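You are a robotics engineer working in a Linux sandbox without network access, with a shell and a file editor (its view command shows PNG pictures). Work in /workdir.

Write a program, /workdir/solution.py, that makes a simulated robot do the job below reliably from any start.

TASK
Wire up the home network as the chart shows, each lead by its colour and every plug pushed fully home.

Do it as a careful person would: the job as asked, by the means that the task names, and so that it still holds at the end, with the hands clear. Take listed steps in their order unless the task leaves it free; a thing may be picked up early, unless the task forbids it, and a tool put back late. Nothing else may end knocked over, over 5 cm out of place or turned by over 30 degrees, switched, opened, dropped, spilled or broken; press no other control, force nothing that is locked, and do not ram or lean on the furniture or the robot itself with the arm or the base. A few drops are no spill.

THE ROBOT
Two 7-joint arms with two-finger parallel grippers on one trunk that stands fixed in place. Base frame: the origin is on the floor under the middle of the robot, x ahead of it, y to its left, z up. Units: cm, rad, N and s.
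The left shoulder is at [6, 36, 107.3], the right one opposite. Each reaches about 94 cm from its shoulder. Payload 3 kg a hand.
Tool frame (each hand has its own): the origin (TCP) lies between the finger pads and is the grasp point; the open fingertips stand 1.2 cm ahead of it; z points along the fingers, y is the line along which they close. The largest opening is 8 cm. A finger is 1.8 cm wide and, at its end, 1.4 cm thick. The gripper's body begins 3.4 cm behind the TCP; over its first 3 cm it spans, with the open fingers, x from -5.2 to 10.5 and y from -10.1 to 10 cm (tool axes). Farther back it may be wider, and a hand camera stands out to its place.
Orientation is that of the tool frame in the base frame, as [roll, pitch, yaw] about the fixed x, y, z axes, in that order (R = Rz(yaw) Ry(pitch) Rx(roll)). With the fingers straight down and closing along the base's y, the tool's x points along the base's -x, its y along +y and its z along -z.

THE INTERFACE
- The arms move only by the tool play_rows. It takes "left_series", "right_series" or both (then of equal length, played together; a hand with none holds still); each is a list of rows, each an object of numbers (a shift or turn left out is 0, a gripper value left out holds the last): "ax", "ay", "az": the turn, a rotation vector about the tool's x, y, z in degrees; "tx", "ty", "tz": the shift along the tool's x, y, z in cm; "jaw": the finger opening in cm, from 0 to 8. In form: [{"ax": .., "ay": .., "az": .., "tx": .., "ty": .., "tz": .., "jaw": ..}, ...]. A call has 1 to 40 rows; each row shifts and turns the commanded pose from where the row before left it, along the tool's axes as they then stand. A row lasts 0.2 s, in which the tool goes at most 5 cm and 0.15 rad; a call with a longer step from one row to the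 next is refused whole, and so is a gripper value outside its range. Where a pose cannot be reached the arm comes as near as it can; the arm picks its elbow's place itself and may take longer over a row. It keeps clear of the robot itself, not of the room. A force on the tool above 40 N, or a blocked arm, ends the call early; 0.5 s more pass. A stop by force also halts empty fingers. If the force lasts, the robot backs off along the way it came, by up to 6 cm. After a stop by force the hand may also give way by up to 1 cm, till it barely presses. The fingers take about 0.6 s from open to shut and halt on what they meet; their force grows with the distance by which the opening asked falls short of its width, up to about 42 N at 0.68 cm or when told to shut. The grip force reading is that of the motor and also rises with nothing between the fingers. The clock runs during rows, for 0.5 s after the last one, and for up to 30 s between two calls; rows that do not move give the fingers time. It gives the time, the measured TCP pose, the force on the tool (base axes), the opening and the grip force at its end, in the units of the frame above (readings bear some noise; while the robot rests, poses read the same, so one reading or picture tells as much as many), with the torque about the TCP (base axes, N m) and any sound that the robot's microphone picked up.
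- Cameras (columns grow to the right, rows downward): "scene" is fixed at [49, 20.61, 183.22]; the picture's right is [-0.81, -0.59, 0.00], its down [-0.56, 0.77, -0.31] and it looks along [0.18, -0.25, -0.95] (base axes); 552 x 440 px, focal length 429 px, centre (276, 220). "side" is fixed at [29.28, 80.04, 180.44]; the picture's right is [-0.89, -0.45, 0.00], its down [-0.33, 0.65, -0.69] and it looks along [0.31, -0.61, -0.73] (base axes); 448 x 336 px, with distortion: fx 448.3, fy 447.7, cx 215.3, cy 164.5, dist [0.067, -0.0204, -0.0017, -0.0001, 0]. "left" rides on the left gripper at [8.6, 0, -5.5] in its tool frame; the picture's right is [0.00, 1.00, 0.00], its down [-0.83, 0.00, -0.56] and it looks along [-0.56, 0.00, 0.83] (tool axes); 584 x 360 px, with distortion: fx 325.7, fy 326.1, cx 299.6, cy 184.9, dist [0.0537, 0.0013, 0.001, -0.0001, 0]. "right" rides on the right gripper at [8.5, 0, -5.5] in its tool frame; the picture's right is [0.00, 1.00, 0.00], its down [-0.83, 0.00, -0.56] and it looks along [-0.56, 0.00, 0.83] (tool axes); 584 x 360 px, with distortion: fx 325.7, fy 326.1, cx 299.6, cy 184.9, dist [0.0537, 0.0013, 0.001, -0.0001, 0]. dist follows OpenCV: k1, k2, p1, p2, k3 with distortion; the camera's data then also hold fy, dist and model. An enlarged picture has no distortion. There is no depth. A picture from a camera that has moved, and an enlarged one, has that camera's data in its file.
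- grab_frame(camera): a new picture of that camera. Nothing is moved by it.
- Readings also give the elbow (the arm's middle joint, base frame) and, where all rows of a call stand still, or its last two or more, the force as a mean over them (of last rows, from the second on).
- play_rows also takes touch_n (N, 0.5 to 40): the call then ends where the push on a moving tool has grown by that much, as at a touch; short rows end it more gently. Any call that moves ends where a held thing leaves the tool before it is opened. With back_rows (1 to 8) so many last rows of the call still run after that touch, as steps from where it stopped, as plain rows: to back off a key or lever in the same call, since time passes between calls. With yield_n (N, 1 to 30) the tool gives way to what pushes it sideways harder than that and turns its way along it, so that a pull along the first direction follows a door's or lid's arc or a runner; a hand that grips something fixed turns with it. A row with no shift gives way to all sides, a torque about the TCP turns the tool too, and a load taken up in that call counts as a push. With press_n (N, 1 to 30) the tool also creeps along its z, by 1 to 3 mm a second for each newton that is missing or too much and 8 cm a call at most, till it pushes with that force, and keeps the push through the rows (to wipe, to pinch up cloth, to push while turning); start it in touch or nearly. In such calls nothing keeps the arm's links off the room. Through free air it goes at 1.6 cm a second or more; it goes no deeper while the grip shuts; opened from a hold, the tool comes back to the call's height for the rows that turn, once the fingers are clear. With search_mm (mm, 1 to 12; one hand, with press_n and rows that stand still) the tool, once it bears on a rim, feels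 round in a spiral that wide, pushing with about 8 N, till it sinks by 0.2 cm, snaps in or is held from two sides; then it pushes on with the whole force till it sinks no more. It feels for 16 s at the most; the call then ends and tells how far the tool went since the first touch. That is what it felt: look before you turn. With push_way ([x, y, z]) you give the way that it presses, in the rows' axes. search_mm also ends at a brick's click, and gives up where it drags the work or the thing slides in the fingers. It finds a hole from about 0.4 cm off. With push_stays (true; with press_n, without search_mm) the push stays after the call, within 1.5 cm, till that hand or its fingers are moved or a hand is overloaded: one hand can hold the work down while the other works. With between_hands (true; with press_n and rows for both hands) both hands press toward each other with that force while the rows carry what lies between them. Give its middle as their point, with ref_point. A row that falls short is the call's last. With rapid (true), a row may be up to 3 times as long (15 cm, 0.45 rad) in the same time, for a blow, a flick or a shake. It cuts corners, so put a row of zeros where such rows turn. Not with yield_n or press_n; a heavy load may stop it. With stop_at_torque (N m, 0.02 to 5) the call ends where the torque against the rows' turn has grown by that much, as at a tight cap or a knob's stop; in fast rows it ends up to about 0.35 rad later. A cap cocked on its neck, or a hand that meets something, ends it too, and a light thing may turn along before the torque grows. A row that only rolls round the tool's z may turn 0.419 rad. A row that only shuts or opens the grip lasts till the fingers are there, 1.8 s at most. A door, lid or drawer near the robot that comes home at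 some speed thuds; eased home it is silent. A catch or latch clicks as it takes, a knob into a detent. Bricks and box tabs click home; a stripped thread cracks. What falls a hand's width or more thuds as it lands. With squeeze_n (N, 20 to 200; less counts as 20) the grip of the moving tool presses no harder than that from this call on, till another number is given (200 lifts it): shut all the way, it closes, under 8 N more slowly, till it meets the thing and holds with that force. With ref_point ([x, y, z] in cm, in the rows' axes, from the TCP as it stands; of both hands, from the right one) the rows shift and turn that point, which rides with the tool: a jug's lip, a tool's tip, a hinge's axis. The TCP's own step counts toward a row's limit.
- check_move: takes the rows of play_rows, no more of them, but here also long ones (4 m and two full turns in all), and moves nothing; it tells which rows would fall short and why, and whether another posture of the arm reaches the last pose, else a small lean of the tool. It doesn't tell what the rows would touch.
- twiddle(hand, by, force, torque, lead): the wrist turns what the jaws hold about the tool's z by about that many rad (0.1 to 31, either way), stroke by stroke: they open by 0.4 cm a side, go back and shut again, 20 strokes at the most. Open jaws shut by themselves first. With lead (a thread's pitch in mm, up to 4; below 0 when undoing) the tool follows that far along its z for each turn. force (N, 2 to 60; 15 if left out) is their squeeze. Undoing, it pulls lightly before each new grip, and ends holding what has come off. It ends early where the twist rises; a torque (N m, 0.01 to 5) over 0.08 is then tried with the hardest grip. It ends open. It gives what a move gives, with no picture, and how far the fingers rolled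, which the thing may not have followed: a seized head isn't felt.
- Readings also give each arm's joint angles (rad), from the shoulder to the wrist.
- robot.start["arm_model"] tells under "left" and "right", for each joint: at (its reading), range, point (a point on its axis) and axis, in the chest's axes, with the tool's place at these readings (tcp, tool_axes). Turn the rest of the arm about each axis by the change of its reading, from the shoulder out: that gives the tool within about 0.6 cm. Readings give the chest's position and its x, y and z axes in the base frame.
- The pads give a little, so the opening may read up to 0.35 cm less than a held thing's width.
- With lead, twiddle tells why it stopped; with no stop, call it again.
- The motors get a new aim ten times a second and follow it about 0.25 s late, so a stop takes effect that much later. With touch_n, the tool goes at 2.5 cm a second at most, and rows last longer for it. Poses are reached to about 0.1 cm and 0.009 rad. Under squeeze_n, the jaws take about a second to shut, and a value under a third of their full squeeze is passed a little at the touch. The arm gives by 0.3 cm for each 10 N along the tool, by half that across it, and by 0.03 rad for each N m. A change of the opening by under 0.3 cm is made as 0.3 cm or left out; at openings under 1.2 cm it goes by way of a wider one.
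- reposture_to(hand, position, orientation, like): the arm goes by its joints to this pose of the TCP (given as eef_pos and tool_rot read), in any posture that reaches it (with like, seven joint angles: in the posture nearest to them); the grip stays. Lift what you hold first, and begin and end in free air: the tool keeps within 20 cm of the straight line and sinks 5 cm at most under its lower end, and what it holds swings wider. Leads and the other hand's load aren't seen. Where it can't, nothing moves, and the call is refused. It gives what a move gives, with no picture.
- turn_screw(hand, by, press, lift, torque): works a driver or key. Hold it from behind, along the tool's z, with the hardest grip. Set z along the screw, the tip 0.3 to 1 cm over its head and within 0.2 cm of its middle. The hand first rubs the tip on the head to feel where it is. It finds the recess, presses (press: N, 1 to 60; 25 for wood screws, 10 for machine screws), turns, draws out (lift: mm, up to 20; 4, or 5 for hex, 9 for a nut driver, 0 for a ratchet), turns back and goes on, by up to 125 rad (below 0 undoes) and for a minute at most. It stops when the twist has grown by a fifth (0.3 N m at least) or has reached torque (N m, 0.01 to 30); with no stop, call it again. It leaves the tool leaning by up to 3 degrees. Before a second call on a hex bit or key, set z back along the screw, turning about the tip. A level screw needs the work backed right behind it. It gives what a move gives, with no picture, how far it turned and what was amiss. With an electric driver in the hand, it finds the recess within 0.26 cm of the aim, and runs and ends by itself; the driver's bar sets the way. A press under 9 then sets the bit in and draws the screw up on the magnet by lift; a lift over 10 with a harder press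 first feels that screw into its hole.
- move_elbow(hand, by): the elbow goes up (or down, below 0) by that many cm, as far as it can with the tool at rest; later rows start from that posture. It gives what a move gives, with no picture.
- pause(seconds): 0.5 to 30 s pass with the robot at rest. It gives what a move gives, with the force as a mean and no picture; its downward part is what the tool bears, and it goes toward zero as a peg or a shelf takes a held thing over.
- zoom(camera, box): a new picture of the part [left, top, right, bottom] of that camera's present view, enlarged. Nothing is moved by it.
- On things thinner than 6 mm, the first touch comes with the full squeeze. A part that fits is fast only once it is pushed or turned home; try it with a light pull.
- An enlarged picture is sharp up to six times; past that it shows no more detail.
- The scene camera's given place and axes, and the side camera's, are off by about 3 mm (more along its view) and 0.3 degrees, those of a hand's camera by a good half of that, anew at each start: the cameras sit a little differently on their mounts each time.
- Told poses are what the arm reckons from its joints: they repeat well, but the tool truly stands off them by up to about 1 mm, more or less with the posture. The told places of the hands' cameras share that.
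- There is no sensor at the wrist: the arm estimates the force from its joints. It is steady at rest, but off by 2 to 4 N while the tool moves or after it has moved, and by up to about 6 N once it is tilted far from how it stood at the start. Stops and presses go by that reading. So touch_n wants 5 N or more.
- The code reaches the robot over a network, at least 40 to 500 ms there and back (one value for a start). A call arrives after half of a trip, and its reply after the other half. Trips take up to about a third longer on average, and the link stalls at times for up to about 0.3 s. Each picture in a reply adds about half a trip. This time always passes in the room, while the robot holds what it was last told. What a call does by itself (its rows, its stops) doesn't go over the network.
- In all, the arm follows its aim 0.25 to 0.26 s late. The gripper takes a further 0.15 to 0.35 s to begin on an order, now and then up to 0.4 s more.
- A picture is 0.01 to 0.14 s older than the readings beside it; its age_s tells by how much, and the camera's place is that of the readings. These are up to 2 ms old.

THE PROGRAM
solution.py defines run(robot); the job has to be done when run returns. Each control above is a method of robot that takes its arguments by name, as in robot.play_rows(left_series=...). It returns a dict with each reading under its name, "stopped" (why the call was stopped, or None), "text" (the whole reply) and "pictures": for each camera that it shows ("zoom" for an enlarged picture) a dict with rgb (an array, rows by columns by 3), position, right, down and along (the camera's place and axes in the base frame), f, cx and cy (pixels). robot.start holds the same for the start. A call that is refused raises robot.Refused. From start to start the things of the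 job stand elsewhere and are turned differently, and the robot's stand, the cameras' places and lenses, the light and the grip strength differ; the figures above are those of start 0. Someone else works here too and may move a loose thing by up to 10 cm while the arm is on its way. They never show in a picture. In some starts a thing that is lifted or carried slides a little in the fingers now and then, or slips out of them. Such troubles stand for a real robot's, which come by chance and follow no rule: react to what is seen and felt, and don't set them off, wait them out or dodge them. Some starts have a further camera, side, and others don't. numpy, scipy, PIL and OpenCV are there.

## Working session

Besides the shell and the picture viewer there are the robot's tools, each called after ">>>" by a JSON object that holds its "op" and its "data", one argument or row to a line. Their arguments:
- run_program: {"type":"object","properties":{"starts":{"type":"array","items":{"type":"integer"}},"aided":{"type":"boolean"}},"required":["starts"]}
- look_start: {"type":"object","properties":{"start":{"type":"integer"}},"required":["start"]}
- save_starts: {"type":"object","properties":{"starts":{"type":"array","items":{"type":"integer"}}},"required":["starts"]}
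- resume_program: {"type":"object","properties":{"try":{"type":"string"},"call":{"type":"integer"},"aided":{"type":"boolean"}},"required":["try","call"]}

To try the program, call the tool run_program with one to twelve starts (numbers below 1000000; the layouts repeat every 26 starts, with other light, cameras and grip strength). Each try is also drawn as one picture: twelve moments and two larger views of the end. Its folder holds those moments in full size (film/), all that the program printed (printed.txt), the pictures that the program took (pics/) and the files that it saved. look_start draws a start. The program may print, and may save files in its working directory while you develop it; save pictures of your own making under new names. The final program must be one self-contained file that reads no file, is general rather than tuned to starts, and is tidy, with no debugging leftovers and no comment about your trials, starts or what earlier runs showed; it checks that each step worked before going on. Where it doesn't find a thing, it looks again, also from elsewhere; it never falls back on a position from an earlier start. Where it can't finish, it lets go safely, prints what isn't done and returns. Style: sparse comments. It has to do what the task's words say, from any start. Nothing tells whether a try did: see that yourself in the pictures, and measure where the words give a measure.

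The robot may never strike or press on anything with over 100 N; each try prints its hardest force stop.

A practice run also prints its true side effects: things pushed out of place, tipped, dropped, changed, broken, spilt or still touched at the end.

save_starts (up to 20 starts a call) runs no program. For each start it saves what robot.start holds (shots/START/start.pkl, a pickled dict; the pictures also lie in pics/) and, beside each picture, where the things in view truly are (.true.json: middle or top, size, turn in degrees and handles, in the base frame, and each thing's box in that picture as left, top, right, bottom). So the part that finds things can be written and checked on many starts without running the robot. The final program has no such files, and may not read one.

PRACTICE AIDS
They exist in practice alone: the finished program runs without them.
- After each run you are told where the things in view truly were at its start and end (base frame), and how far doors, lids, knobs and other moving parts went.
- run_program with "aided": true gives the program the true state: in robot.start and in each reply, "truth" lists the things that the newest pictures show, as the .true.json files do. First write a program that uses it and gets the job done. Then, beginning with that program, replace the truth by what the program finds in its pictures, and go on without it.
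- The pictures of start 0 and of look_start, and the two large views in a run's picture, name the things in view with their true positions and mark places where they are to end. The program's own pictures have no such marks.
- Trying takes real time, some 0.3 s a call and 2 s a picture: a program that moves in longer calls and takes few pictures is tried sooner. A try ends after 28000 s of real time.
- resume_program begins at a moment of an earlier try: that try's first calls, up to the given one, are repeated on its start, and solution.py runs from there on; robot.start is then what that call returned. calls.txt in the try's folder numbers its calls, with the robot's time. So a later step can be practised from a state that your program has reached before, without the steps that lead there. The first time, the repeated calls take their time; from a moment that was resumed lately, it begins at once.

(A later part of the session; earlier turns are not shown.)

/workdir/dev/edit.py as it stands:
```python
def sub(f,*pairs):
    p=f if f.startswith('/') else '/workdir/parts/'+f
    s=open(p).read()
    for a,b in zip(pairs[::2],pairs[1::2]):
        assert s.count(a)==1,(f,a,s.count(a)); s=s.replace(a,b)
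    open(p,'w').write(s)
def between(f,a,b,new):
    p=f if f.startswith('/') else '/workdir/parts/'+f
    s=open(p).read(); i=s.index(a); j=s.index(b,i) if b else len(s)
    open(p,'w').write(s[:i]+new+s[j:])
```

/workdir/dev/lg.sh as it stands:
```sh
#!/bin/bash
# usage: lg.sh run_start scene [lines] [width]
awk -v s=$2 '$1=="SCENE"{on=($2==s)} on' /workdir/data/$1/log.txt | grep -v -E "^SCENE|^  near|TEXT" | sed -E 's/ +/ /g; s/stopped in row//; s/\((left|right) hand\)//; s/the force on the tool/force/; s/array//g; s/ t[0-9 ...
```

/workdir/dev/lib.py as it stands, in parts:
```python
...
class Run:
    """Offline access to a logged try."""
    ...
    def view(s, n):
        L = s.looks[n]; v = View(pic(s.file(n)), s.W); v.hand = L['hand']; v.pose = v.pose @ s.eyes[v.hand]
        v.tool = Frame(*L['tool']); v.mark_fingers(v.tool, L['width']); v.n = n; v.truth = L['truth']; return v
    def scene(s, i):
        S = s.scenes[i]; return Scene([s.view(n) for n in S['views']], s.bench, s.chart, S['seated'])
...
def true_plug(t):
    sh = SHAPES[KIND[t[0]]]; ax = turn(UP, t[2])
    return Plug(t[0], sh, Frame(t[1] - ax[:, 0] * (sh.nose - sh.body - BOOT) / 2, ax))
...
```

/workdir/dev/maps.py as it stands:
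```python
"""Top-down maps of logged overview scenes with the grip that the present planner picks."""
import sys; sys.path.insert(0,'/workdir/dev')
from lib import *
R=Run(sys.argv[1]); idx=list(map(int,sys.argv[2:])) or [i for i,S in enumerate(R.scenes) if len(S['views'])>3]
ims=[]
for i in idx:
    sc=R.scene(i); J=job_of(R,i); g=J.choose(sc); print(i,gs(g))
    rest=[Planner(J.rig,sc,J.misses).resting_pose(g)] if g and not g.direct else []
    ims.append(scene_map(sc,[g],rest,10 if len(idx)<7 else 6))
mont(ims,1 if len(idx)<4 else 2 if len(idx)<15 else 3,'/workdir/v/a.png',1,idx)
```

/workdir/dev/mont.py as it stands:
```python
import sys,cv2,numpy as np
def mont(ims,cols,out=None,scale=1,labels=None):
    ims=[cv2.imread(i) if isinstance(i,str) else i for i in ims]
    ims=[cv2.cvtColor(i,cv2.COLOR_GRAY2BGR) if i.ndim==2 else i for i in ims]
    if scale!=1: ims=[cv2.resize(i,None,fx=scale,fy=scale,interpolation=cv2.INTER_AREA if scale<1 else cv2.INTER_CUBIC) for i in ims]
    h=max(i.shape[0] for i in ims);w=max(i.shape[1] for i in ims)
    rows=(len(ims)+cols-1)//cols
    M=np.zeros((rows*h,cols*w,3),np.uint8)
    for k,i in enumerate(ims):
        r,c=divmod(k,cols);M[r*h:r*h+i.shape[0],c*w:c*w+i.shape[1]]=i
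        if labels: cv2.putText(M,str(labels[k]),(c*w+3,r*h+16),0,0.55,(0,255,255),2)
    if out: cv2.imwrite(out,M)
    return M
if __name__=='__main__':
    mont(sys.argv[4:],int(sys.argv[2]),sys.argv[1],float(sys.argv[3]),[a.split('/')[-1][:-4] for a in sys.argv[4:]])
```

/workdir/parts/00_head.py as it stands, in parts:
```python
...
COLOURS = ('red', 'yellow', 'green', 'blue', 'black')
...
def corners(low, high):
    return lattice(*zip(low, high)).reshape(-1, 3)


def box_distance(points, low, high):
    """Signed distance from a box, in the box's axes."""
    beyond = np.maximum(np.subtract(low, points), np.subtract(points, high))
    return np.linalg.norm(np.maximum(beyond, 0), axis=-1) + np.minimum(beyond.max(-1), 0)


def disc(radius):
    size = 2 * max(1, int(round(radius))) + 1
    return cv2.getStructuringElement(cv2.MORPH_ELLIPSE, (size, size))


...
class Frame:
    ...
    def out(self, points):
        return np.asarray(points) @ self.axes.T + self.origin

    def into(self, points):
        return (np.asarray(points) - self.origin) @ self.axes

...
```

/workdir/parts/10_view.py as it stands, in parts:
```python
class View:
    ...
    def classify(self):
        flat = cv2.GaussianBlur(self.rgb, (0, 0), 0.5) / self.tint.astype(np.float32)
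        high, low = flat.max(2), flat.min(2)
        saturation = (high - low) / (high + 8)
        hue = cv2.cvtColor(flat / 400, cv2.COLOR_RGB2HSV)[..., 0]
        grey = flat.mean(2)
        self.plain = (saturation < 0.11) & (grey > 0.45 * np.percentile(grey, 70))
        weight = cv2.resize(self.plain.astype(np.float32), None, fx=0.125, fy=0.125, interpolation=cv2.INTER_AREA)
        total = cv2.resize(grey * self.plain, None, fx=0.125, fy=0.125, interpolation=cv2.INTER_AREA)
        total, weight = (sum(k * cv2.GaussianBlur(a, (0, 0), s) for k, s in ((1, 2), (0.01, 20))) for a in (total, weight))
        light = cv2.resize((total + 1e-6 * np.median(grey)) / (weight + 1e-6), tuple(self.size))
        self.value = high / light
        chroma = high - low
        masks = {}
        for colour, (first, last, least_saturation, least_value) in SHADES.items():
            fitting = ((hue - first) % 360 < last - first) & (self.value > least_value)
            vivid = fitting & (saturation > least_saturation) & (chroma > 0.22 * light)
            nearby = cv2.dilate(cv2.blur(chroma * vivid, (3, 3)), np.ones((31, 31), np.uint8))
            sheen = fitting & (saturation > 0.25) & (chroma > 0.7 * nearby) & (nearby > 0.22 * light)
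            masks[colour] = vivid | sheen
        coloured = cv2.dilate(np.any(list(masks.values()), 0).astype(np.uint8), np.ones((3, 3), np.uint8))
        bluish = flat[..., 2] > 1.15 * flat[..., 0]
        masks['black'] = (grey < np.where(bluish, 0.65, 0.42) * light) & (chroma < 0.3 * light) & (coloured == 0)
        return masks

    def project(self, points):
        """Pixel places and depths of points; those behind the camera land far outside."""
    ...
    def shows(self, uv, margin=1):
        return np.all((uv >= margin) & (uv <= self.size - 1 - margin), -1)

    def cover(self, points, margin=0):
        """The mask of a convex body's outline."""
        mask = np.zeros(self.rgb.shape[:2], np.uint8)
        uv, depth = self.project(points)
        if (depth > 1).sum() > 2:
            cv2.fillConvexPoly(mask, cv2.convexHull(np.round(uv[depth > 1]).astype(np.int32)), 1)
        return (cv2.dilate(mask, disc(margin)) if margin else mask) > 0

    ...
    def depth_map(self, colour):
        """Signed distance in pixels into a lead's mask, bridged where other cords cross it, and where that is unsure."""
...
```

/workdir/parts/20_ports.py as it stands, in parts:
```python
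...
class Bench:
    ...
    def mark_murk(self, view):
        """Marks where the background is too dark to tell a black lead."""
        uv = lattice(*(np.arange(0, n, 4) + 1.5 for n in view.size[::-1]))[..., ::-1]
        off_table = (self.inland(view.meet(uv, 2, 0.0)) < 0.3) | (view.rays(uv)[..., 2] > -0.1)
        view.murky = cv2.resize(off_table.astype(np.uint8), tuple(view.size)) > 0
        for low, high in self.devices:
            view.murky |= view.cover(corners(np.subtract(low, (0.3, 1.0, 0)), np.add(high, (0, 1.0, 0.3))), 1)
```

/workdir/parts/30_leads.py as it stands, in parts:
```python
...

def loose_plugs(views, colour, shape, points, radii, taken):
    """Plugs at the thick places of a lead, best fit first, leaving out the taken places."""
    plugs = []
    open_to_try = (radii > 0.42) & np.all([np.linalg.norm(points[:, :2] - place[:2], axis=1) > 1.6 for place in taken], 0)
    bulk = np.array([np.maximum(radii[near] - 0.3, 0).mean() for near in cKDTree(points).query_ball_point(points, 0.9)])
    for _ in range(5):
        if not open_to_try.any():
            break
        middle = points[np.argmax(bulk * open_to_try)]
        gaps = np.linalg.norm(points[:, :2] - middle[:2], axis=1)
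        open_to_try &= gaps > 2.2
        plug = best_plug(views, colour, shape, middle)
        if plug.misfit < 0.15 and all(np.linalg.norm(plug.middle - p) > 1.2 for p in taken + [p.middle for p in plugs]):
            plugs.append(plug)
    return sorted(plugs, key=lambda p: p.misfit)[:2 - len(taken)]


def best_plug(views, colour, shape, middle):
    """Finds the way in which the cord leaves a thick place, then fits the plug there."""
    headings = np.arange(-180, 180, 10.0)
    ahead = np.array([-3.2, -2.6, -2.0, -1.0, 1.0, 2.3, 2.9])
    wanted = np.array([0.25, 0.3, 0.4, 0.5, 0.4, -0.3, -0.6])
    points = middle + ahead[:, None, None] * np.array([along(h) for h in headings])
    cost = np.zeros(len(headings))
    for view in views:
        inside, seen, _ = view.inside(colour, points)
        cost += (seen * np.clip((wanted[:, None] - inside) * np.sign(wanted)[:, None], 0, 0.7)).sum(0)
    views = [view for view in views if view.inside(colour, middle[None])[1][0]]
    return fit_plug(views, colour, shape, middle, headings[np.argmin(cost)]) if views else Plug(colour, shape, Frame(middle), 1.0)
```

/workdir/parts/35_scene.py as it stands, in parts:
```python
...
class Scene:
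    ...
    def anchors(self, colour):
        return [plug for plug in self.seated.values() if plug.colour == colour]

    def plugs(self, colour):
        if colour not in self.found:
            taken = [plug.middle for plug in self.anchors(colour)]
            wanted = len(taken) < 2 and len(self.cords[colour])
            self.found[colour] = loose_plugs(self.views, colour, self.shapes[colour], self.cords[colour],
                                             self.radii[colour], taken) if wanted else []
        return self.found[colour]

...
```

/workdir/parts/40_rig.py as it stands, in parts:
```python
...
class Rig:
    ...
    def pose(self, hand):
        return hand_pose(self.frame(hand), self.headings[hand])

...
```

View /workdir/v/a.png

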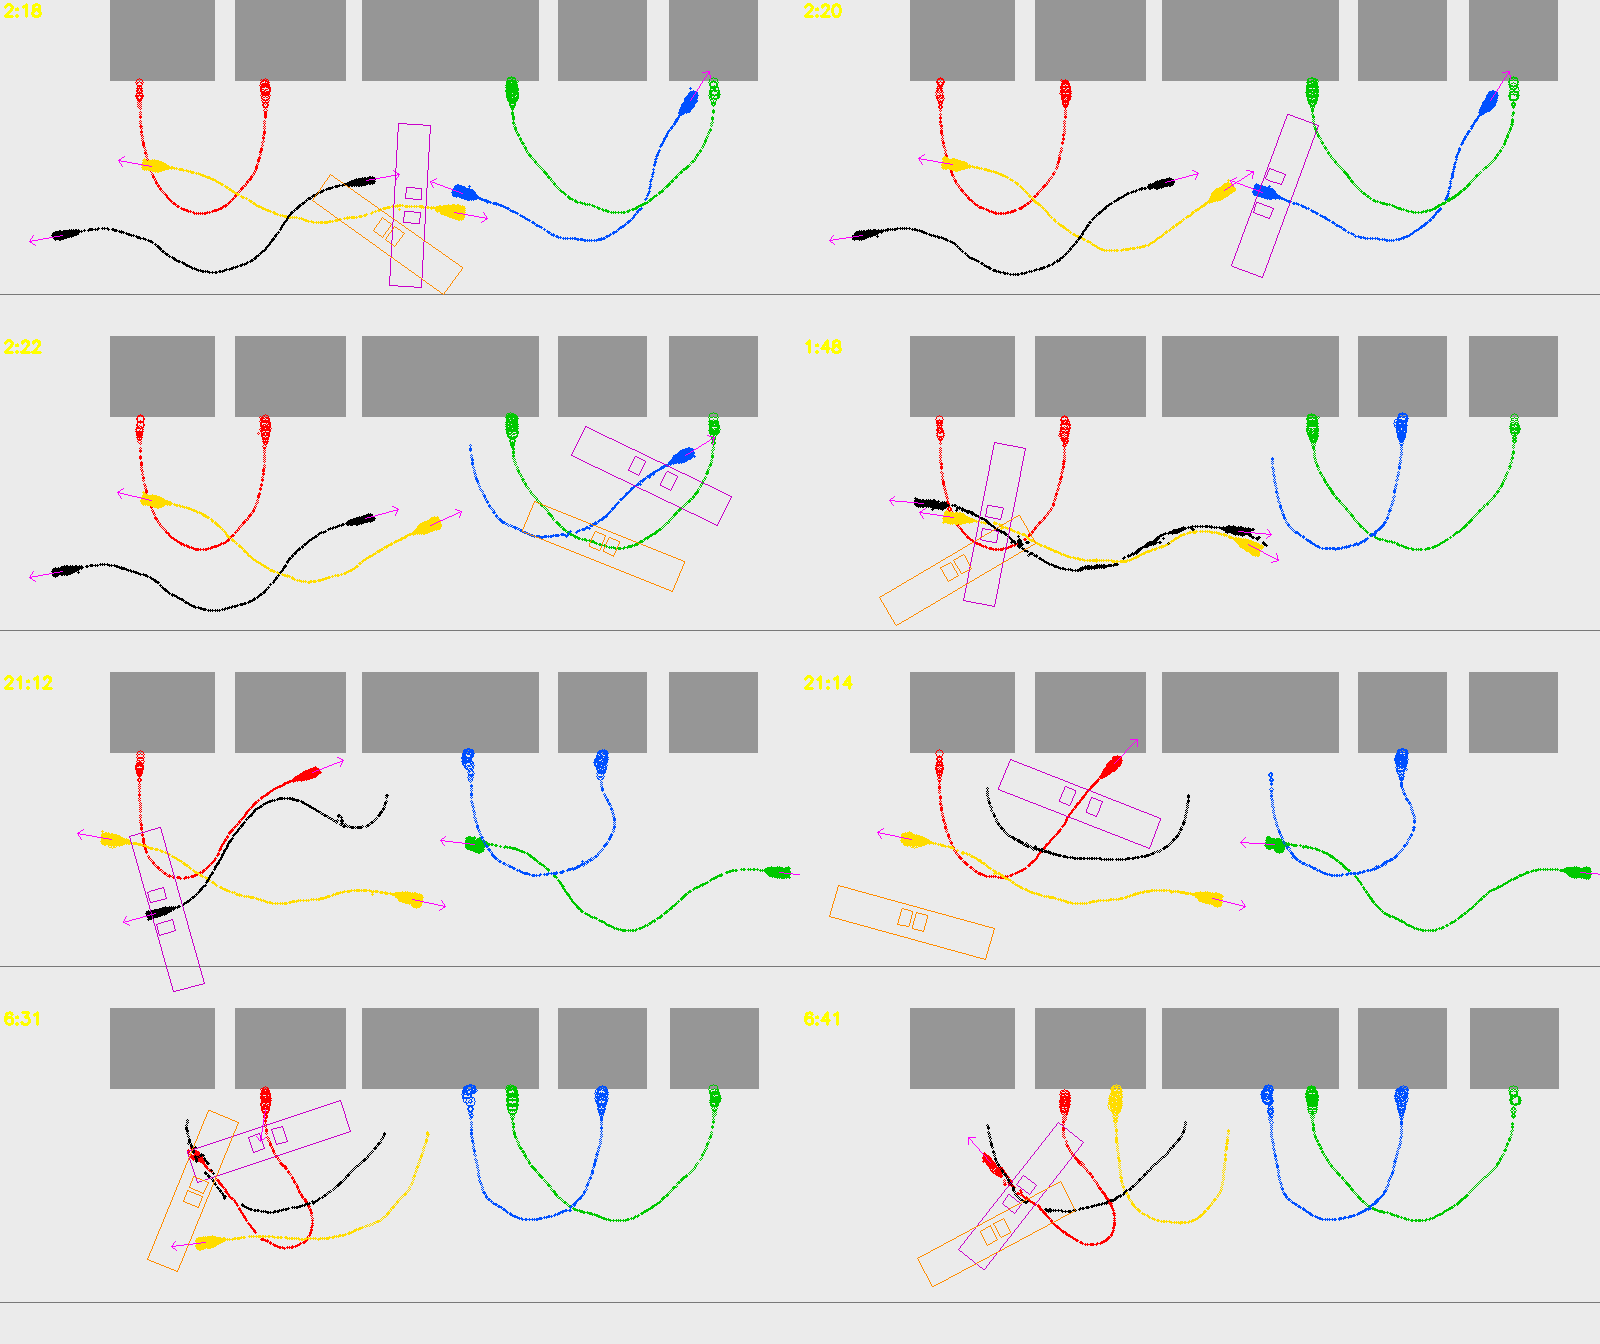

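```bash
cd /workdir; for s in 32 34 36 41 44 46; do dev/lg.sh 011_start1 $s 9 130 | grep -E "CONFIRM|TAKE|w 0|touch_n"; done; grep -E "^SCENE (27|32|34|41|46) |^  near (28|33|35|42|47) " data/011_start1/log.txt | cut -c1-330; cat dev/near.py dev/t6.py
```

```text
 CONFIRM black pinch port4 left cost10.4 [-15.4 -28.3 2. -34.2 5. ] open1.6 behind6.4 flip0
 #463 l 6 [-15.44 -28.36 1.98 -34.24 5.1 -0.03] w 1.61 F [-0. 1. 2.] {'touch_n': 8} q0.7,0.8,-0.2
 #464 l 1 [-15.45 -28.37 1.98 -34.24 5.1 -0.03] w 0.0 F [-0. 1. 2.] q0.7,0.8,-0.2
 TAKE False
 CONFIRM black pinch port4 left cost11.2 [-15.6 -28.7 2.2 -59.8 25. ] open1.6 behind5.0 flip0
 #487 l 6 [-15.51 -28.69 2.17 -59.85 25.21 0.32] w 1.56 F [-2. 1. 1.] {'touch_n': 8} q0.3,0.8,0.2
 #488 l 1 [-15.53 -28.7 2.17 -59.85 25.1 0.32] w 0.0 F [-2. 1. 1.] q0.3,0.8,0.2
 TAKE False
 CONFIRM black pinch port4 left cost12.3 [-16.9 -26.5 2.4 -60.6 5. ] open1.6 behind8.7 flip0
 #511 l 6 [-16.82 -26.59 2.45 -60.54 4.93 -0.21] w 1.59 F [-0. -1. 2.] {'touch_n': 8} q0.7,0.7,-0.2
 #512 l 1 [-16.83 -26.59 2.45 -60.6 5.39 -0.09] w 0.0 F [-0. 0. 2.] q0.7,0.7,-0.1
 TAKE False
 CONFIRM black pinch port4 left cost15.2 [-15.5 -28.4 2. -0.3 5. ] open1.6 behind6.8 flip0
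 #565 l 6 [-15.54 -28.38 2.04 -0.55 5.39 0.09] w 1.65 F [0. 0. 1.] {'touch_n': 8} q0.9,0.8,-0.4
 #566 l 1 [-15.54 -28.39 2.04 -0.55 5.39 0.09] w 0.0 F [0. 0. 1.] q0.9,0.8,-0.4
 CONFIRM black pinch port4 right cost13.8 [-15.4 -28.8 2.6 115.7 5. ] open1.6 behind6.3 flip180
 #589 r 6 [-15.33 -28.83 2.63 116. 4.93 -0.09] w 1.62 F [ 0. -1. 1.] {'touch_n': 8} q0.5,0.9,0.2
 #590 r 1 [-15.33 -28.83 2.64 116. 4.93 -0.09] w 0.0 F [ 0. -1. 1.] q0.5,0.9,0.2
 TAKE False
 CONFIRM black direct port4 right cost19.3 [-14.2 -34.7 1.5 78.3 12.1] open1.9 behind0.0 flip0
 #613 r 5 [-14.14 -34.69 1.95 78.41 12.49 0.09] w 1.95 F [ 1. -2. 1.] {'touch_n': 8} q0.4,0.8,0.1
 #614 r 11 [-14.2 -34.66 1.37 78.53 12.2 -0.26] w 1.94 F [-1. -3. 2.] {'touch_n': 6}  7 : force changed q0.4,0.8,0.1
 #616 r 1 [-14.27 -34.72 1.46 77.95 11.8 0.09] w 0.56 F [-1. -2. -0.] q0.4,0.8,0.1
 TAKE False
SCENE 27 #396 r1167 [0, 1, 2, 6, 7, 8, 9] yel(-13,-1,0.4 h71 p2 m0.04) yel(-22,-37,0.6 h-95 p8 m0.06 ERR -0.4,0.2,0.0,-3,8) bla(-19,-11,0.7 h-134 p4 m0.04 ERR -17.8,-5.1,-3.5,-134,4) ('MISSING', [('black', array([-20., -33.,   1.]))])
  near 28 #406 r1174 [0, 1, 2, 6, 7, 8, 9] yel(-13,-1,0.6 h69 p-3 m0.02) bla(-16,-8,0.9 h28 p-22 m0.09 ERR -14.8,-2.3,-3.2,28,22) 
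SCENE 32 #445 r1284 [0, 2, 6, 7, 8, 9] yel(-13,-2,0.5 h81 p-1 m0.05) yel(-16,-39,0.6 h-109 p10 m0.07 ERR -0.4,0.1,0.0,-4,10) bla(-11,2,0.3 h86 p4 m0.04) bla(-14,-37,0.7 h-92 p6 m0.06 ERR -1.0,-0.1,0.2,4,6) 
  near 33 #458 r1294 [0, 2, 6, 7, 8, 9] yel(-16,-39,0.6 h-102 p-1 m0.03 ERR -0.3,0.1,0.0,3,1) bla(-16,-26,-0.0 h126 p-3 m0.03 ERR -11.1,-3.4,-0.6,-138,3) bla(-14,-34,0.5 h80 p-5 m0.04 ERR -3.2,-0.4,-0.1,176,5) 
SCENE 34 #469 r1321 [0, 2, 6, 7, 8, 9] yel(-13,-2,0.5 h81 p-0 m0.05) yel(-16,-39,0.5 h-109 p10 m0.07 ERR -0.3,0.1,-0.1,-4,10) bla(-11,2,0.4 h86 p2 m0.05) bla(-14,-35,0.5 h99 p-3 m0.05 ERR -2.3,-0.2,-0.0,-165,3) ('MISSING', [('black', array([-14., -38.,   1.]))])
  near 35 #482 r1331 [0, 2, 6, 7, 8, 9] yel(-16,-39,0.5 h-103 p1 m0.03 ERR -0.3,0.1,-0.0,2,1) bla(-14,-35,0.6 h84 p-6 m0.04 ERR -2.6,-0.5,0.0,180,6) bla(-14,-37,1.0 h-84 p-6 m0.06 ERR -0.5,-0.3,0.4,12,6) 
SCENE 41 #540 r1430 [0, 2, 6, 7, 8, 9] yel(-13,-2,0.6 h81 p-0 m0.05) yel(-16,-39,0.5 h-110 p12 m0.07 ERR -0.4,0.1,-0.0,-5,12) bla(-11,2,0.4 h86 p2 m0.04) bla(-14,-37,0.8 h-88 p0 m0.07 ERR -1.0,-0.1,0.2,8,0) 
  near 42 #553 r1440 [0, 2, 6, 7, 8, 9] yel(-16,-40,0.4 h-103 p-0 m0.03) bla(-14,-38,0.7 h-90 p2 m0.05 ERR -0.3,-0.1,0.2,6,2) bla(-14,-33,-0.1 h77 p-12 m0.07 ERR -4.2,-0.3,-0.6,173,12) 
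SCENE 46 #595 r1515 [0, 2, 6, 7, 8, 9] yel(-13,-2,0.5 h81 p1 m0.05) yel(-16,-39,0.5 h-110 p12 m0.07 ERR -0.3,0.2,-0.0,-5,12) bla(-11,2,0.4 h86 p4 m0.04) bla(-14,-36,0.3 h96 p-9 m0.06 ERR -2.2,-0.1,-0.2,-168,9) ('MISSING', [('black', array([-14., -38.,   1.]))])
  near 47 #608 r1525 [0, 2, 6, 7, 8, 9] yel(-16,-39,0.6 h-104 p1 m0.02 ERR -0.4,0.1,0.0,1,1) bla(-16,-9,0.2 h-56 p1 m0.05 ERR -11.5,2.9,-0.3,-138,-1) bla(-14,-34,0.3 h78 p-8 m0.06 ERR -3.6,-0.4,-0.3,174,8) 
import sys; sys.path.insert(0,'/workdir/dev')
from lib import *
R=Run(sys.argv[1]); col=sys.argv[2]
ims=[]
for i in map(int,sys.argv[3:]):
    sc=R.scene(i)
    for v in sc.views:
        im=v.rgb[...,::-1].astype(np.uint8).copy(); m=maskim(v)
        for p in sc.plugs(col): draw_plug(im,v,p); draw_plug(m,v,p)
        for t in v.truth:
            if t[0]==col: draw_plug(im,v,true_plug(t),(0,255,255))
        ims.append(np.hstack([im,m]))
    print([(p.middle,round(p.heading),round(p.pitch),round(p.misfit,2)) for p in sc.plugs(col)])
mont(ims,1 if len(ims)<5 else 2,'/workdir/v/a.png',1 if len(ims)<5 else .8)
"""Plug fits against the truth in logged scenes. usage: t6.py near|over dirs..."""
import sys; sys.path.insert(0,'/workdir/dev')
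from lib import *
from multiprocessing import Pool
def work(d):
    R=Run(d); out=[]
    for i,S in enumerate(R.scenes):
        near=len(S['views'])<=3
        if near!=(sys.argv[1]=='near'): continue
        sc=R.scene(i)
        T=list({(t[0],tuple(t[1].round(0))):t for v in sc.views for t in v.truth}.values())
        T=[t for t in T if not any(np.linalg.norm(a.middle-t[1])<1.2 for a in sc.anchors(t[0]))]
        if near: T=[t for t in T if np.linalg.norm((t[1]-sc.views[-1].tool.origin)[:2])<2.2]
        for t in T:
            ps=sc.plugs(t[0]); p=min(ps,key=lambda p:np.linalg.norm(p.middle-t[1]),default=None)
            if p is None or np.linalg.norm(p.middle-t[1])>3: out.append((d,i,t[0],t[1],None)); continue
            e=(p.point((p.shape.nose-p.shape.body-BOOT)/2)-t[1])@turn(UP,t[2])
            out.append((d,i,t[0],t[1],np.r_[e,wrap(p.heading-t[2]),abs(p.pitch)-abs(90-t[3]),p.misfit]))
        if not near:
            for c in COLOURS:
                for p in sc.plugs(c):
                    if not any(t[0]==c and np.linalg.norm(p.middle-t[1])<3 for t in T): out.append((d,i,c,p.middle,'ghost'))
    return out
with Pool(2) as P: res=sum(P.map(work,sys.argv[2:]),[])
lim=np.array([.5,.25,.3,5,5]) if sys.argv[1]=='near' else np.array([.9,.6,.6,12,12])
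E=np.array([r[4] for r in res if isinstance(r[4],np.ndarray)])
for r in res:
    if not isinstance(r[4],np.ndarray) or (np.abs(r[4][:5])>lim).any(): print(r[0][-11:],*r[1:])
print(len(res),'median',np.median(E,0),'p90',np.percentile(np.abs(E),90,axis=0))
```

```bash
cd /workdir; python3 dev/near.py data/011_start1 black 33 65
```

```text
[(array([-16.39, -26.25,  -0.04]), 126, -3, np.float64(0.03)), (array([-14.15, -34.48,   0.47]), 80, -5, np.float64(0.04))]
[]
```

View /workdir/v/a.png

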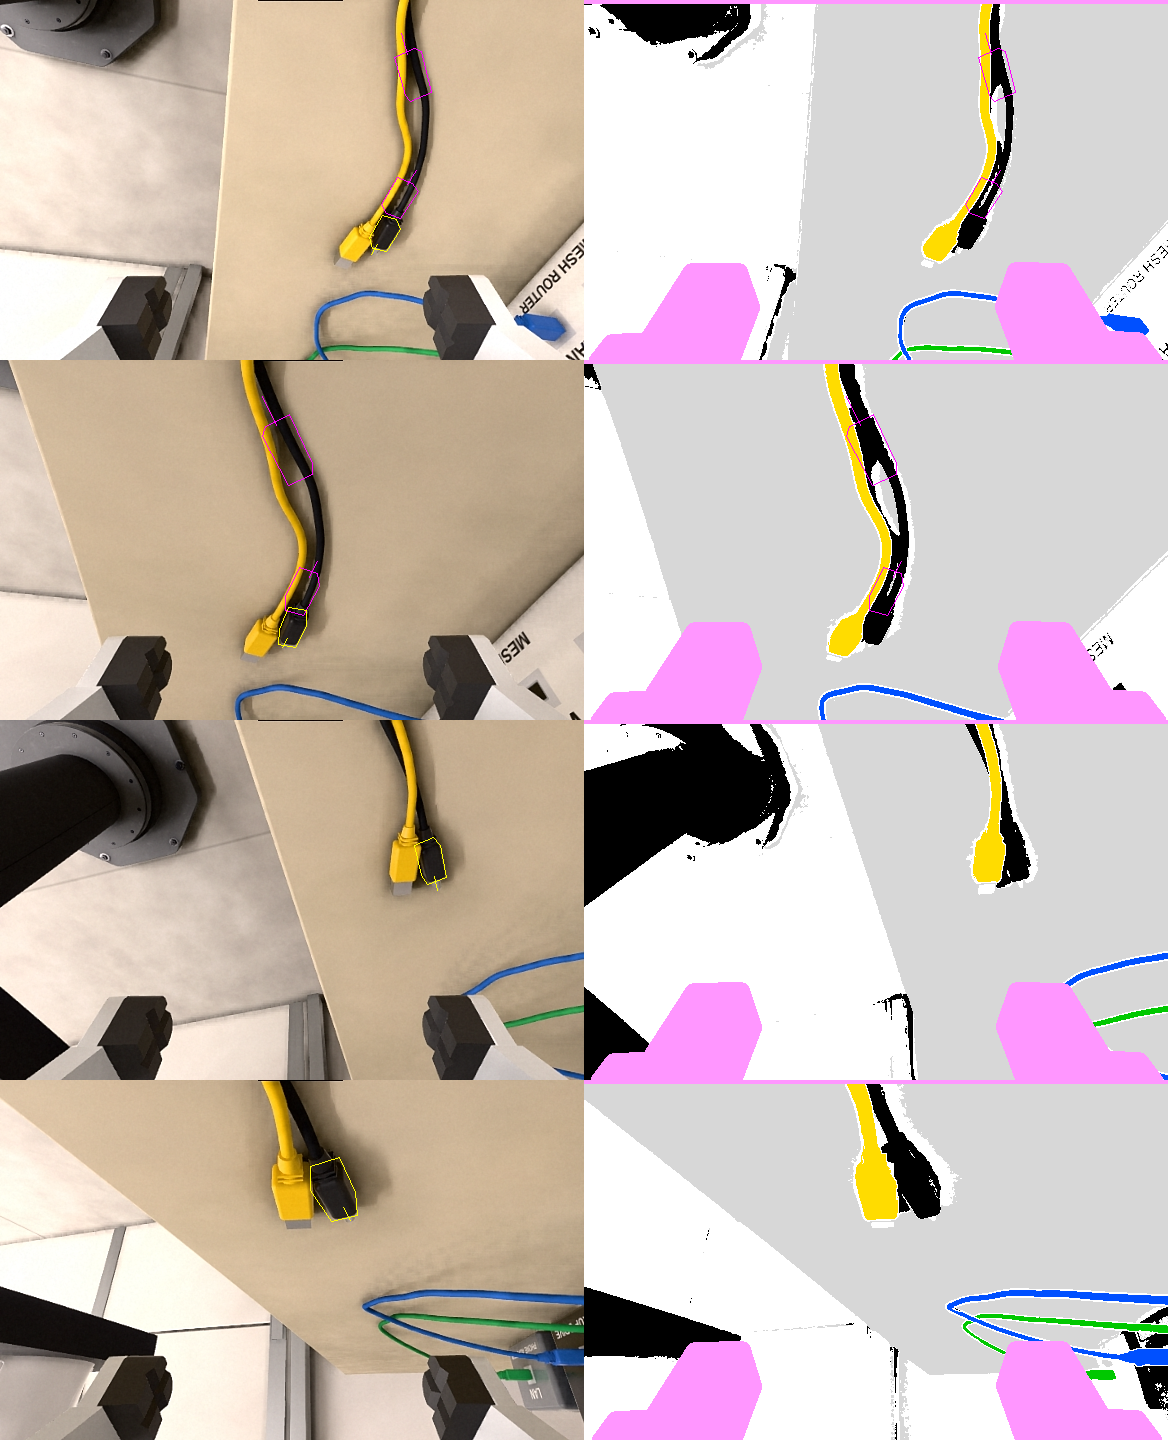

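```bash
cd /workdir; python3 - <<'E'
import sys; sys.path.insert(0,'dev')
from edit import *
sub('10_view.py',"        self.value = high / light\n","        self.value = high / light\n        self.levels = flat / light[..., None]\n")
E
cat > dev/t10.py <<'E'
import sys; sys.path.insert(0,'/workdir/dev')
from lib import *
from multiprocessing import Pool
def work(d):
    R=Run(d); P=[];S=[];C=[]
    for i,Sc in enumerate(R.scenes[:40]):
        if len(Sc['views'])>3: continue
        for n in Sc['views']:
            v=R.view(n); R.bench.mark_murk(v); ok=~v.blind&~v.murky
            col=np.any([v.masks[c] for c in COLOURS[:4]],0).astype(np.uint8)
            bl=np.zeros(ok.shape,bool)
            for t in v.truth:
                if t[0]=='black' and t[1][2]<1: 
                    p=true_plug(t); bl|=v.cover(p.pose.out(corners((-2.1,-.35,-.3),(-.3,.35,.3))))
            P.append(v.levels[bl&ok&(cv2.dilate(col,disc(3))==0)])
            if not any(t['name']=='black lead' or t['name']=='black plug' for t in R.looks[n]['raw']):
                S.append(v.levels[(cv2.dilate(col,disc(12))>0)&(cv2.dilate(col,disc(2))==0)&ok&(v.levels.mean(2)<.6)])
    P,S=np.concatenate(P),np.concatenate(S+[np.ones((1,3))])
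    f=lambda a,k: a@np.array(k)
    return d[-8:],len(P),len(S),[np.r_[np.percentile(f(P,k),[20,50,90]),np.percentile(f(S,k),[1,5,20])] for k in ([1/3]*3,[2,0,-1])]
with Pool(2) as p:
    for r in p.map(work,sys.argv[1:]): print(*r[:3],*r[3])
E
python3 dev/t10.py data/011_* data/010_start0
```

```text
1_start1 12383 1 [0.19 0.24 0.45 1.   1.   1.  ] [0.18 0.2  0.36 1.   1.   1.  ]
_start10 4499 1 [0.15 0.19 0.35 1.   1.   1.  ] [0.18 0.21 0.28 1.   1.   1.  ]
_start11 4234 1 [0.12 0.19 0.47 1.   1.   1.  ] [0.14 0.19 0.33 1.   1.   1.  ]
1_start2 8960 1 [0.19 0.23 0.46 1.   1.   1.  ] [0.09 0.12 0.29 1.   1.   1.  ]
_start21 4802 1 [0.15 0.23 0.43 1.   1.   1.  ] [0.04 0.1  0.27 1.   1.   1.  ]
1_start3 10245 1 [0.14 0.2  0.42 1.   1.   1.  ] [0.19 0.23 0.32 1.   1.   1.  ]
1_start4 8088 1 [0.18 0.23 0.44 1.   1.   1.  ] [0.13 0.17 0.31 1.   1.   1.  ]
1_start5 8046 1 [0.14 0.2  0.42 1.   1.   1.  ] [0.27 0.3  0.38 1.   1.   1.  ]
1_start6 5986 1 [0.14 0.17 0.43 1.   1.   1.  ] [0.12 0.16 0.31 1.   1.   1.  ]
1_start7 6524 1 [0.14 0.21 0.53 1.   1.   1.  ] [0.13 0.18 0.38 1.   1.   1.  ]
1_start8 8145 1 [0.18 0.23 0.44 1.   1.   1.  ] [0.21 0.24 0.33 1.   1.   1.  ]
1_start9 10853 1 [0.17 0.21 0.37 1.   1.   1.  ] [0.18 0.22 0.34 1.   1.   1.  ]
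0_start0 9350 1 [0.15 0.19 0.4  1.   1.   1.  ] [0.14 0.17 0.28 1.   1.   1.  ]
```

```bash
cd /workdir; cat > dev/t10.py <<'E'
import sys; sys.path.insert(0,'/workdir/dev')
from lib import *
from multiprocessing import Pool
def work(d):
    R=Run(d); P=[];S=[];C=[]
    for i,Sc in enumerate(R.scenes[:24]):
        if len(Sc['views'])>3: black=R.scene(i).cords['black']; continue
        for n in Sc['views']:
            v=R.view(n); R.bench.mark_murk(v); ok=~v.blind&~v.murky
            col=np.any([v.masks[c] for c in COLOURS[:4]],0).astype(np.uint8)
            bl=np.zeros(ok.shape,np.uint8); uv=np.round(v.project(black)[0]).astype(int); uv=uv[v.shows(uv)]; bl[uv[:,1],uv[:,0]]=1
            sg=v.depth_map('black')[0]
            P.append(v.levels[(sg>1.5)&ok&(cv2.dilate(bl,disc(8))>0)&(cv2.dilate(col,disc(15))==0)])
            S.append(v.levels[(cv2.dilate(col,disc(12))>0)&(cv2.dilate(col,disc(1))==0)&ok&(v.levels.mean(2)<.5)&(cv2.dilate(bl,disc(40))==0)&(cv2.dilate(v.murky.astype(np.uint8),disc(12))==0)])
    P,S=np.concatenate(P),np.concatenate(S+[np.ones((1,3))])
    f=lambda a,k: a@np.array(k)
    return d[-8:],len(P),len(S),v.tint,[np.r_[np.percentile(f(P,k),[20,50,90]),np.percentile(f(S,k),[2,10,50])] for k in ([1/3]*3,[1,1,-1])]
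with Pool(2) as p:
    for r in p.map(work,sys.argv[1:]): print(*r[:4],*r[4])
E
time python3 dev/t10.py data/011_* data/010_start0
```

```text
1_start1 14825 13010 [1.14 1.01 0.84] [0.06 0.15 0.34 0.2  0.31 0.43] [0.09 0.16 0.34 0.23 0.41 0.58]
_start10 17575 6298 [1.11 1.04 0.85] [0.08 0.13 0.28 0.16 0.23 0.41] [ 0.11  0.14  0.25 -0.08  0.22  0.57]
_start11 7316 5937 [1.1  1.03 0.87] [0.07 0.14 0.43 0.21 0.29 0.41] [0.09 0.15 0.34 0.25 0.42 0.58]
1_start2 14714 3940 [1.03 1.04 0.93] [0.11 0.17 0.3  0.17 0.26 0.41] [0.05 0.1  0.23 0.11 0.3  0.47]
_start21 14333 5264 [1.08 1.03 0.89] [0.08 0.12 0.27 0.13 0.23 0.4 ] [0.01 0.04 0.19 0.21 0.29 0.52]
1_start3 19815 4239 [1.09 1.05 0.86] [0.05 0.09 0.29 0.27 0.33 0.43] [0.09 0.13 0.29 0.25 0.48 0.64]
1_start4 19924 2490 [1.09 1.04 0.88] [0.12 0.18 0.33 0.23 0.32 0.44] [0.09 0.14 0.29 0.04 0.29 0.56]
1_start5 10450 8449 [1.14 1.04 0.82] [0.09 0.14 0.4  0.17 0.22 0.4 ] [ 0.18  0.25  0.37 -0.15  0.18  0.57]
1_start6 14229 7973 [1.1  1.03 0.87] [0.06 0.11 0.26 0.18 0.26 0.39] [0.05 0.07 0.22 0.26 0.4  0.52]
1_start7 20275 6444 [1.09 1.03 0.88] [0.05 0.1  0.25 0.17 0.26 0.41] [ 0.07  0.1   0.24 -0.06  0.27  0.55]
1_start8 26006 4793 [1.11 1.02 0.87] [0.11 0.15 0.3  0.2  0.26 0.4 ] [0.13 0.17 0.3  0.24 0.41 0.57]
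1_start9 34363 2739 [1.14 1.02 0.84] [0.09 0.15 0.27 0.16 0.26 0.4 ] [0.1  0.14 0.26 0.03 0.32 0.53]
0_start0 17360 5184 [1.1  1.03 0.87] [0.06 0.12 0.3  0.15 0.24 0.39] [0.06 0.1  0.26 0.13 0.36 0.54]
real	1m32.394s
user	2m45.765s
sys	0m3.039s
```

```bash
cd /workdir; python3 - <<'E'
import sys; sys.path.insert(0,'dev')
from edit import *
sub('/workdir/dev/t6.py',"if near!=(sys.argv[1]=='near'): continue","if near!=(sys.argv[1]=='near') or ('start4' in d and i>30): continue",
"for r in res:\n","import collections\nprint(collections.Counter((r[2],'miss' if r[4] is None else 'ghost' if isinstance(r[4],str) else 'off') for r in res if not isinstance(r[4],np.ndarray) or (np.abs(r[4][:5])>lim).any()),file=sys.stderr)\nfor r in res:\n")
E
time python3 dev/t6.py over data/011_* > v/over0.txt; tail -1 v/over0.txt;  python3 dev/t6.py near data/011_* > v/near0.txt; tail -1 v/near0.txt
```

```text
1385 median [-0.06 -0.01  0.02 -0.1   1.64  0.03] p90 [0.32 0.23 0.21 2.79 5.58 0.05]
168 median [-0.01 -0.01  0.01 -0.01  0.7   0.02] p90 [0.26 0.2  0.14 1.4  2.98 0.04]Counter({('yellow', 'off'): 32, ('black', 'miss'): 25, ('black', 'off'): 21, ('red', 'off'): 14, ('yellow', 'miss'): 7, ('blue', 'off'): 4, ('red', 'miss'): 2, ('black', 'ghost'): 1, ('blue', 'miss'): 1, ('green', 'miss'): 1, ('red', 'ghost'): 1})

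real	2m52.781s
user	5m13.484s
sys	0m1.253s
Counter({('black', 'off'): 7, ('yellow', 'off'): 4, ('black', 'miss'): 3, ('green', 'off'): 1, ('red', 'off'): 1})
```

```bash
cd /workdir; python3 - <<'E'
import sys; sys.path.insert(0,'dev')
from edit import *
sub('10_view.py',"        self.levels = flat / light[..., None]\n","",
"""        masks['black'] = (grey < np.where(bluish, 0.65, 0.42) * light) & (chroma < 0.3 * light) & (coloured == 0)
""","""        shadow = (cv2.dilate(coloured, np.ones((25, 25), np.uint8)) > 0) & (flat @ np.float32([1, 1, -1]) > 0.34 * light)
        masks['black'] = (grey < np.where(bluish, 0.65, 0.42) * light) & (chroma < 0.3 * light) & (coloured == 0) & ~shadow
""")
between('30_leads.py','def loose_plugs','def best_plug','''def loose_plugs(views, colour, shape, points, radii, anchors):
    """Plugs at the thick places of a lead, best fit first, leaving out the seated ones."""
    plugs = []
    open_to_try = radii > 0.42
    for anchor in anchors:
        open_to_try &= box_distance(anchor.pose.into(points), (-5, -0.5, -1), (1, 0.5, 1)) > 0.8
    bulk = np.array([np.maximum(radii[near] - 0.3, 0).mean() for near in cKDTree(points).query_ball_point(points, 0.9)])
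    for _ in range(5):
        if not open_to_try.any():
            break
        middle = points[np.argmax(bulk * open_to_try)]
        open_to_try &= np.linalg.norm(points[:, :2] - middle[:2], axis=1) > 2.2
        plug = best_plug(views, colour, shape, middle)
        runs_on = box_distance(plug.pose.into(points), (2, -1.5, -2), (4, 1.5, 2)) < 0
        plug.misfit += 0.02 * min(runs_on.sum(), 6)
        if plug.misfit < 0.15:
            plugs.append(plug)
    plugs.sort(key=lambda plug: plug.misfit)
    distinct = [plug for i, plug in enumerate(plugs) if all(np.linalg.norm(plug.middle - p.middle) > 1.5 for p in anchors + plugs[:i])]
    return distinct[:2 - len(anchors)]


''')
sub('35_scene.py',"""            taken = [plug.middle for plug in self.anchors(colour)]
            wanted = len(taken) < 2 and len(self.cords[colour])
            self.found[colour] = loose_plugs(self.views, colour, self.shapes[colour], self.cords[colour],
                                             self.radii[colour], taken) if wanted else []
""","""            anchors = self.anchors(colour)
            wanted = len(anchors) < 2 and len(self.cords[colour])
            self.found[colour] = loose_plugs(self.views, colour, self.shapes[colour], self.cords[colour],
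                                             self.radii[colour], anchors) if wanted else []
""")
E
python3 dev/t6.py over data/011_* > v/over1.txt; tail -1 v/over1.txt;  python3 dev/t6.py near data/011_* > v/near1.txt; cat v/near1.txt | cut -c1-120
```

```text
1383 median [-0.07 -0.01  0.02 -0.06  1.61  0.03] p90 [0.32 0.23 0.21 2.47 5.42 0.05]
/011_start1 5 green [ -7.41 -85.18   0.56] [-0.26  0.26  0.07  0.18  0.09  0.01]
/011_start1 26 black [-15.04   2.25   0.56] [-0.64  0.13 -0.02 -0.14  2.2   0.08]
/011_start1 39 black [-14.06 -37.76   0.56] [ -0.79  -0.01  -0.5  174.48   3.39   0.1 ]
/011_start1 47 black [-14.06 -37.76   0.56] None
/011_start1 65 black [-17.55 -34.55   0.56] None
/011_start1 74 black [-15.08 -41.75   0.56] [ 0.11  0.14  0.09 -4.25  7.19  0.06]
/011_start1 77 black [ -9.05 -34.47   0.56] None
/011_start1 85 black [-15.47 -40.45   0.56] [  -0.72    0.21   -0.3  -160.47   31.58    0.07]
011_start10 29 yellow [-12.05 -36.39   0.55] [ -0.01  -0.22  -0.13 178.74   0.05   0.02]
011_start10 35 yellow [-13.05 -37.09   0.55] [  0.11  -0.2   -0.02 179.18   0.61   0.02]
011_start10 37 yellow [-19.13  -5.57   0.55] [  0.1   -0.05   0.04 179.69   3.15   0.02]
011_start21 20 black [-26.45  -7.44   0.54] [   0.7     0.16    0.07 -131.14   39.31    0.09]
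/011_start5 14 red [-18.04   0.89   0.6 ] [  0.04  -0.01   0.11 -91.27   0.02   0.02]
/011_start7 7 yellow [-15.57 -10.78   0.58] [-0.09 -0.29 -0.04 -0.35  2.49  0.03]
/011_start7 29 black [-17.67  -0.28   0.58] [ 0.12 -0.26 -0.06  0.27  0.31  0.02]
168 median [-0.01 -0.01  0.01 -0.    0.76  0.02] p90 [0.26 0.21 0.14 1.26 3.05 0.03]Counter({('yellow', 'off'): 30, ('black', 'miss'): 28, ('black', 'off'): 13, ('red', 'off'): 13, ('yellow', 'miss'): 7, ('red', 'miss'): 3, ('blue', 'off'): 3, ('blue', 'miss'): 2, ('green', 'miss'): 1})
Counter({('black', 'off'): 6, ('yellow', 'off'): 4, ('black', 'miss'): 3, ('green', 'off'): 1, ('red', 'off'): 1})
```

```bash
cd /workdir; grep -E "None|ghost" v/over1.txt | cut -c1-70 | paste - - ; echo; grep -v -E "None|ghost" v/over1.txt | grep black | cut -c1-110
```

```text
/011_start1 29 black [-20.26 -37.44   0.56] None	/011_start1 50 black [-11.36  -1.76   4.86] None
/011_start1 50 black [-15.55 -32.25   0.56] None	/011_start1 50 yellow [-17.26 -35.25   0.66] None
/011_start1 50 black [-11.25  -1.46   5.26] None	/011_start1 50 black [-7.86 -2.87  4.46] None
/011_start1 50 black [-15.35 -32.25   0.56] None	/011_start1 51 black [-11.36  -1.76   4.86] None
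/011_start1 51 black [-15.55 -32.25   0.56] None	/011_start1 51 yellow [-17.26 -35.25   0.66] None
/011_start1 51 blue [ -1.28 -41.59   4.16] None	/011_start1 51 green [ -1.29 -46.79   4.16] None
/011_start1 51 black [-11.25  -1.46   5.26] None	/011_start1 51 black [-7.86 -2.87  4.46] None
/011_start1 51 black [-15.35 -32.25   0.56] None	/011_start1 53 red [ -2.69 -13.79   0.66] None
/011_start1 58 black [-2.36 -2.89  0.66] None	/011_start1 60 black [-2.36 -2.89  0.66] None
/011_start1 62 black [-15.57 -39.65   0.56] None	/011_start1 66 black [-1.46 -2.29  0.56] None
/011_start1 76 black [ -9.05 -34.47   0.56] None	/011_start1 78 black [ -9.06 -34.67   0.56] None
011_start11 6 yellow [-12.9   10.44   0.52] None	011_start11 10 yellow [-12.9   10.44   0.52] None
011_start11 14 yellow [-12.9   10.44   0.52] None	/011_start2 24 black [-12.83 -28.02   0.55] None
/011_start2 24 yellow [-13.51 -36.43   0.55] None	/011_start2 25 black [-12.83 -28.02   0.55] None
/011_start2 25 yellow [-13.51 -36.43   0.55] None	011_start21 16 black [-24.27  -0.64   0.54] None
/011_start3 6 blue [ -8.33 -76.14   0.47] None	/011_start3 18 black [-14.76  -1.54   0.47] None
/011_start3 20 black [-14.76  -1.54   0.47] None	/011_start3 22 black [-14.76  -1.54   0.47] None
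/011_start3 24 black [-14.76  -1.54   0.47] None	/011_start3 26 black [-14.86  -1.64   0.47] None
/011_start3 28 black [-14.86  -1.64   0.47] None	/011_start3 30 black [-14.86  -1.64   0.47] None
/011_start6 2 red [ -1.85 -33.94   0.67] None	/011_start6 31 red [-8.61 -6.95  0.87] None
/011_start6 45 black [-16.72   0.83   0.57] None	

/011_start1 38 black [-14.06 -37.76   0.56] [-1.01 -0.12  0.19 -0.55  3.82  0.06]
/011_start1 41 black [-14.06 -37.76   0.56] [-0.98 -0.1   0.18  0.8   0.46  0.06]
/011_start1 53 black [-2.17 -5.79  0.56] [  0.33   0.15   0.09 178.33   0.07   0.13]
/011_start1 54 black [-2.17 -5.79  0.56] [  0.33   0.15   0.09 178.33   0.07   0.13]
/011_start1 56 black [-2.17 -5.79  0.56] [ -0.1    0.07  -0.21 173.98   5.03   0.14]
/011_start1 64 black [-1.46 -2.29  0.56] [ -0.46  -0.34  -0.04 143.53   0.4    0.1 ]
/011_start1 84 black [-15.47 -40.45   0.56] [-0.    0.24 -0.15 -1.31 12.76  0.05]
011_start11 2 black [-23.41 -41.38   0.52] [-0.49  0.25 -0.69  0.39  0.05  0.07]
011_start11 6 black [-23.41 -41.38   0.52] [-0.63  0.29 -0.91  0.64  0.38  0.07]
011_start11 8 black [-23.41 -41.38   0.52] [-0.64  0.25 -0.78  0.27  0.72  0.07]
011_start11 10 black [-23.41 -41.38   0.52] [-0.39  0.29 -0.98 -0.44  5.44  0.07]
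011_start11 12 black [-23.41 -41.38   0.52] [-0.76  0.27 -0.92  0.97  1.43  0.08]
011_start11 22 black [-23.51 -41.38   0.52] [-0.41  0.39 -0.87 -0.73  3.87  0.06]
```

```bash
cd /workdir; diff <(grep -E "None|ghost" v/over0.txt | cut -c1-50) <(grep -E "None|ghost" v/over1.txt | cut -c1-50); python3 dev/maps.py data/011_start3 6 18 30 | cut -c1-120; cp v/a.png v/b.png; python3 dev/maps.py data/011_start11 6 >/dev/null; python3 - <<'E'
import cv2,numpy as np
a,b=cv2.imread('/workdir/v/a.png'),cv2.imread('/workdir/v/b.png'); cv2.imwrite('/workdir/v/a.png',cv2.resize(np.vstack([b,a]),None,fx=.75,fy=.75,interpolation=cv2.INTER_AREA))
E
```

```text
1,2d0
< /011_start1 27 black [-20.05 -33.34   0.56] None
< /011_start1 27 black [-19.24 -10.97   0.68] ghost
18a17,20
> /011_start1 58 black [-2.36 -2.89  0.66] None
> /011_start1 60 black [-2.36 -2.89  0.66] None
> /011_start1 62 black [-15.57 -39.65   0.56] None
> /011_start1 66 black [-1.46 -2.29  0.56] None
20,21c22
< /011_start1 80 black [-15.67 -40.25   0.56] None
< /011_start1 84 black [-15.47 -40.45   0.56] None
---
> /011_start1 78 black [ -9.06 -34.67   0.56] None
29a31
> /011_start3 6 blue [ -8.33 -76.14   0.47] None
34a37
> /011_start3 28 black [-14.86  -1.64   0.47] None
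35a39
> /011_start6 2 red [ -1.85 -33.94   0.67] None
37d40
< /011_start6 31 red [ -2.68 -15.64   4.02] ghost
6 red pinch port0 left cost7.2 [-8.4 -1.3  1.3 37.4  5. ] open4.1 behind3.6 flip0
18 blue direct port6 right cost1.5 [-13.8 -48.8   1.5  48.6  11.5] open3.1 behind0.0 flip0
30 black pinch port1 left cost8.5 [-18.4 -12.1   1.3  53.1   5. ] open1.6 behind6.3 flip0
```

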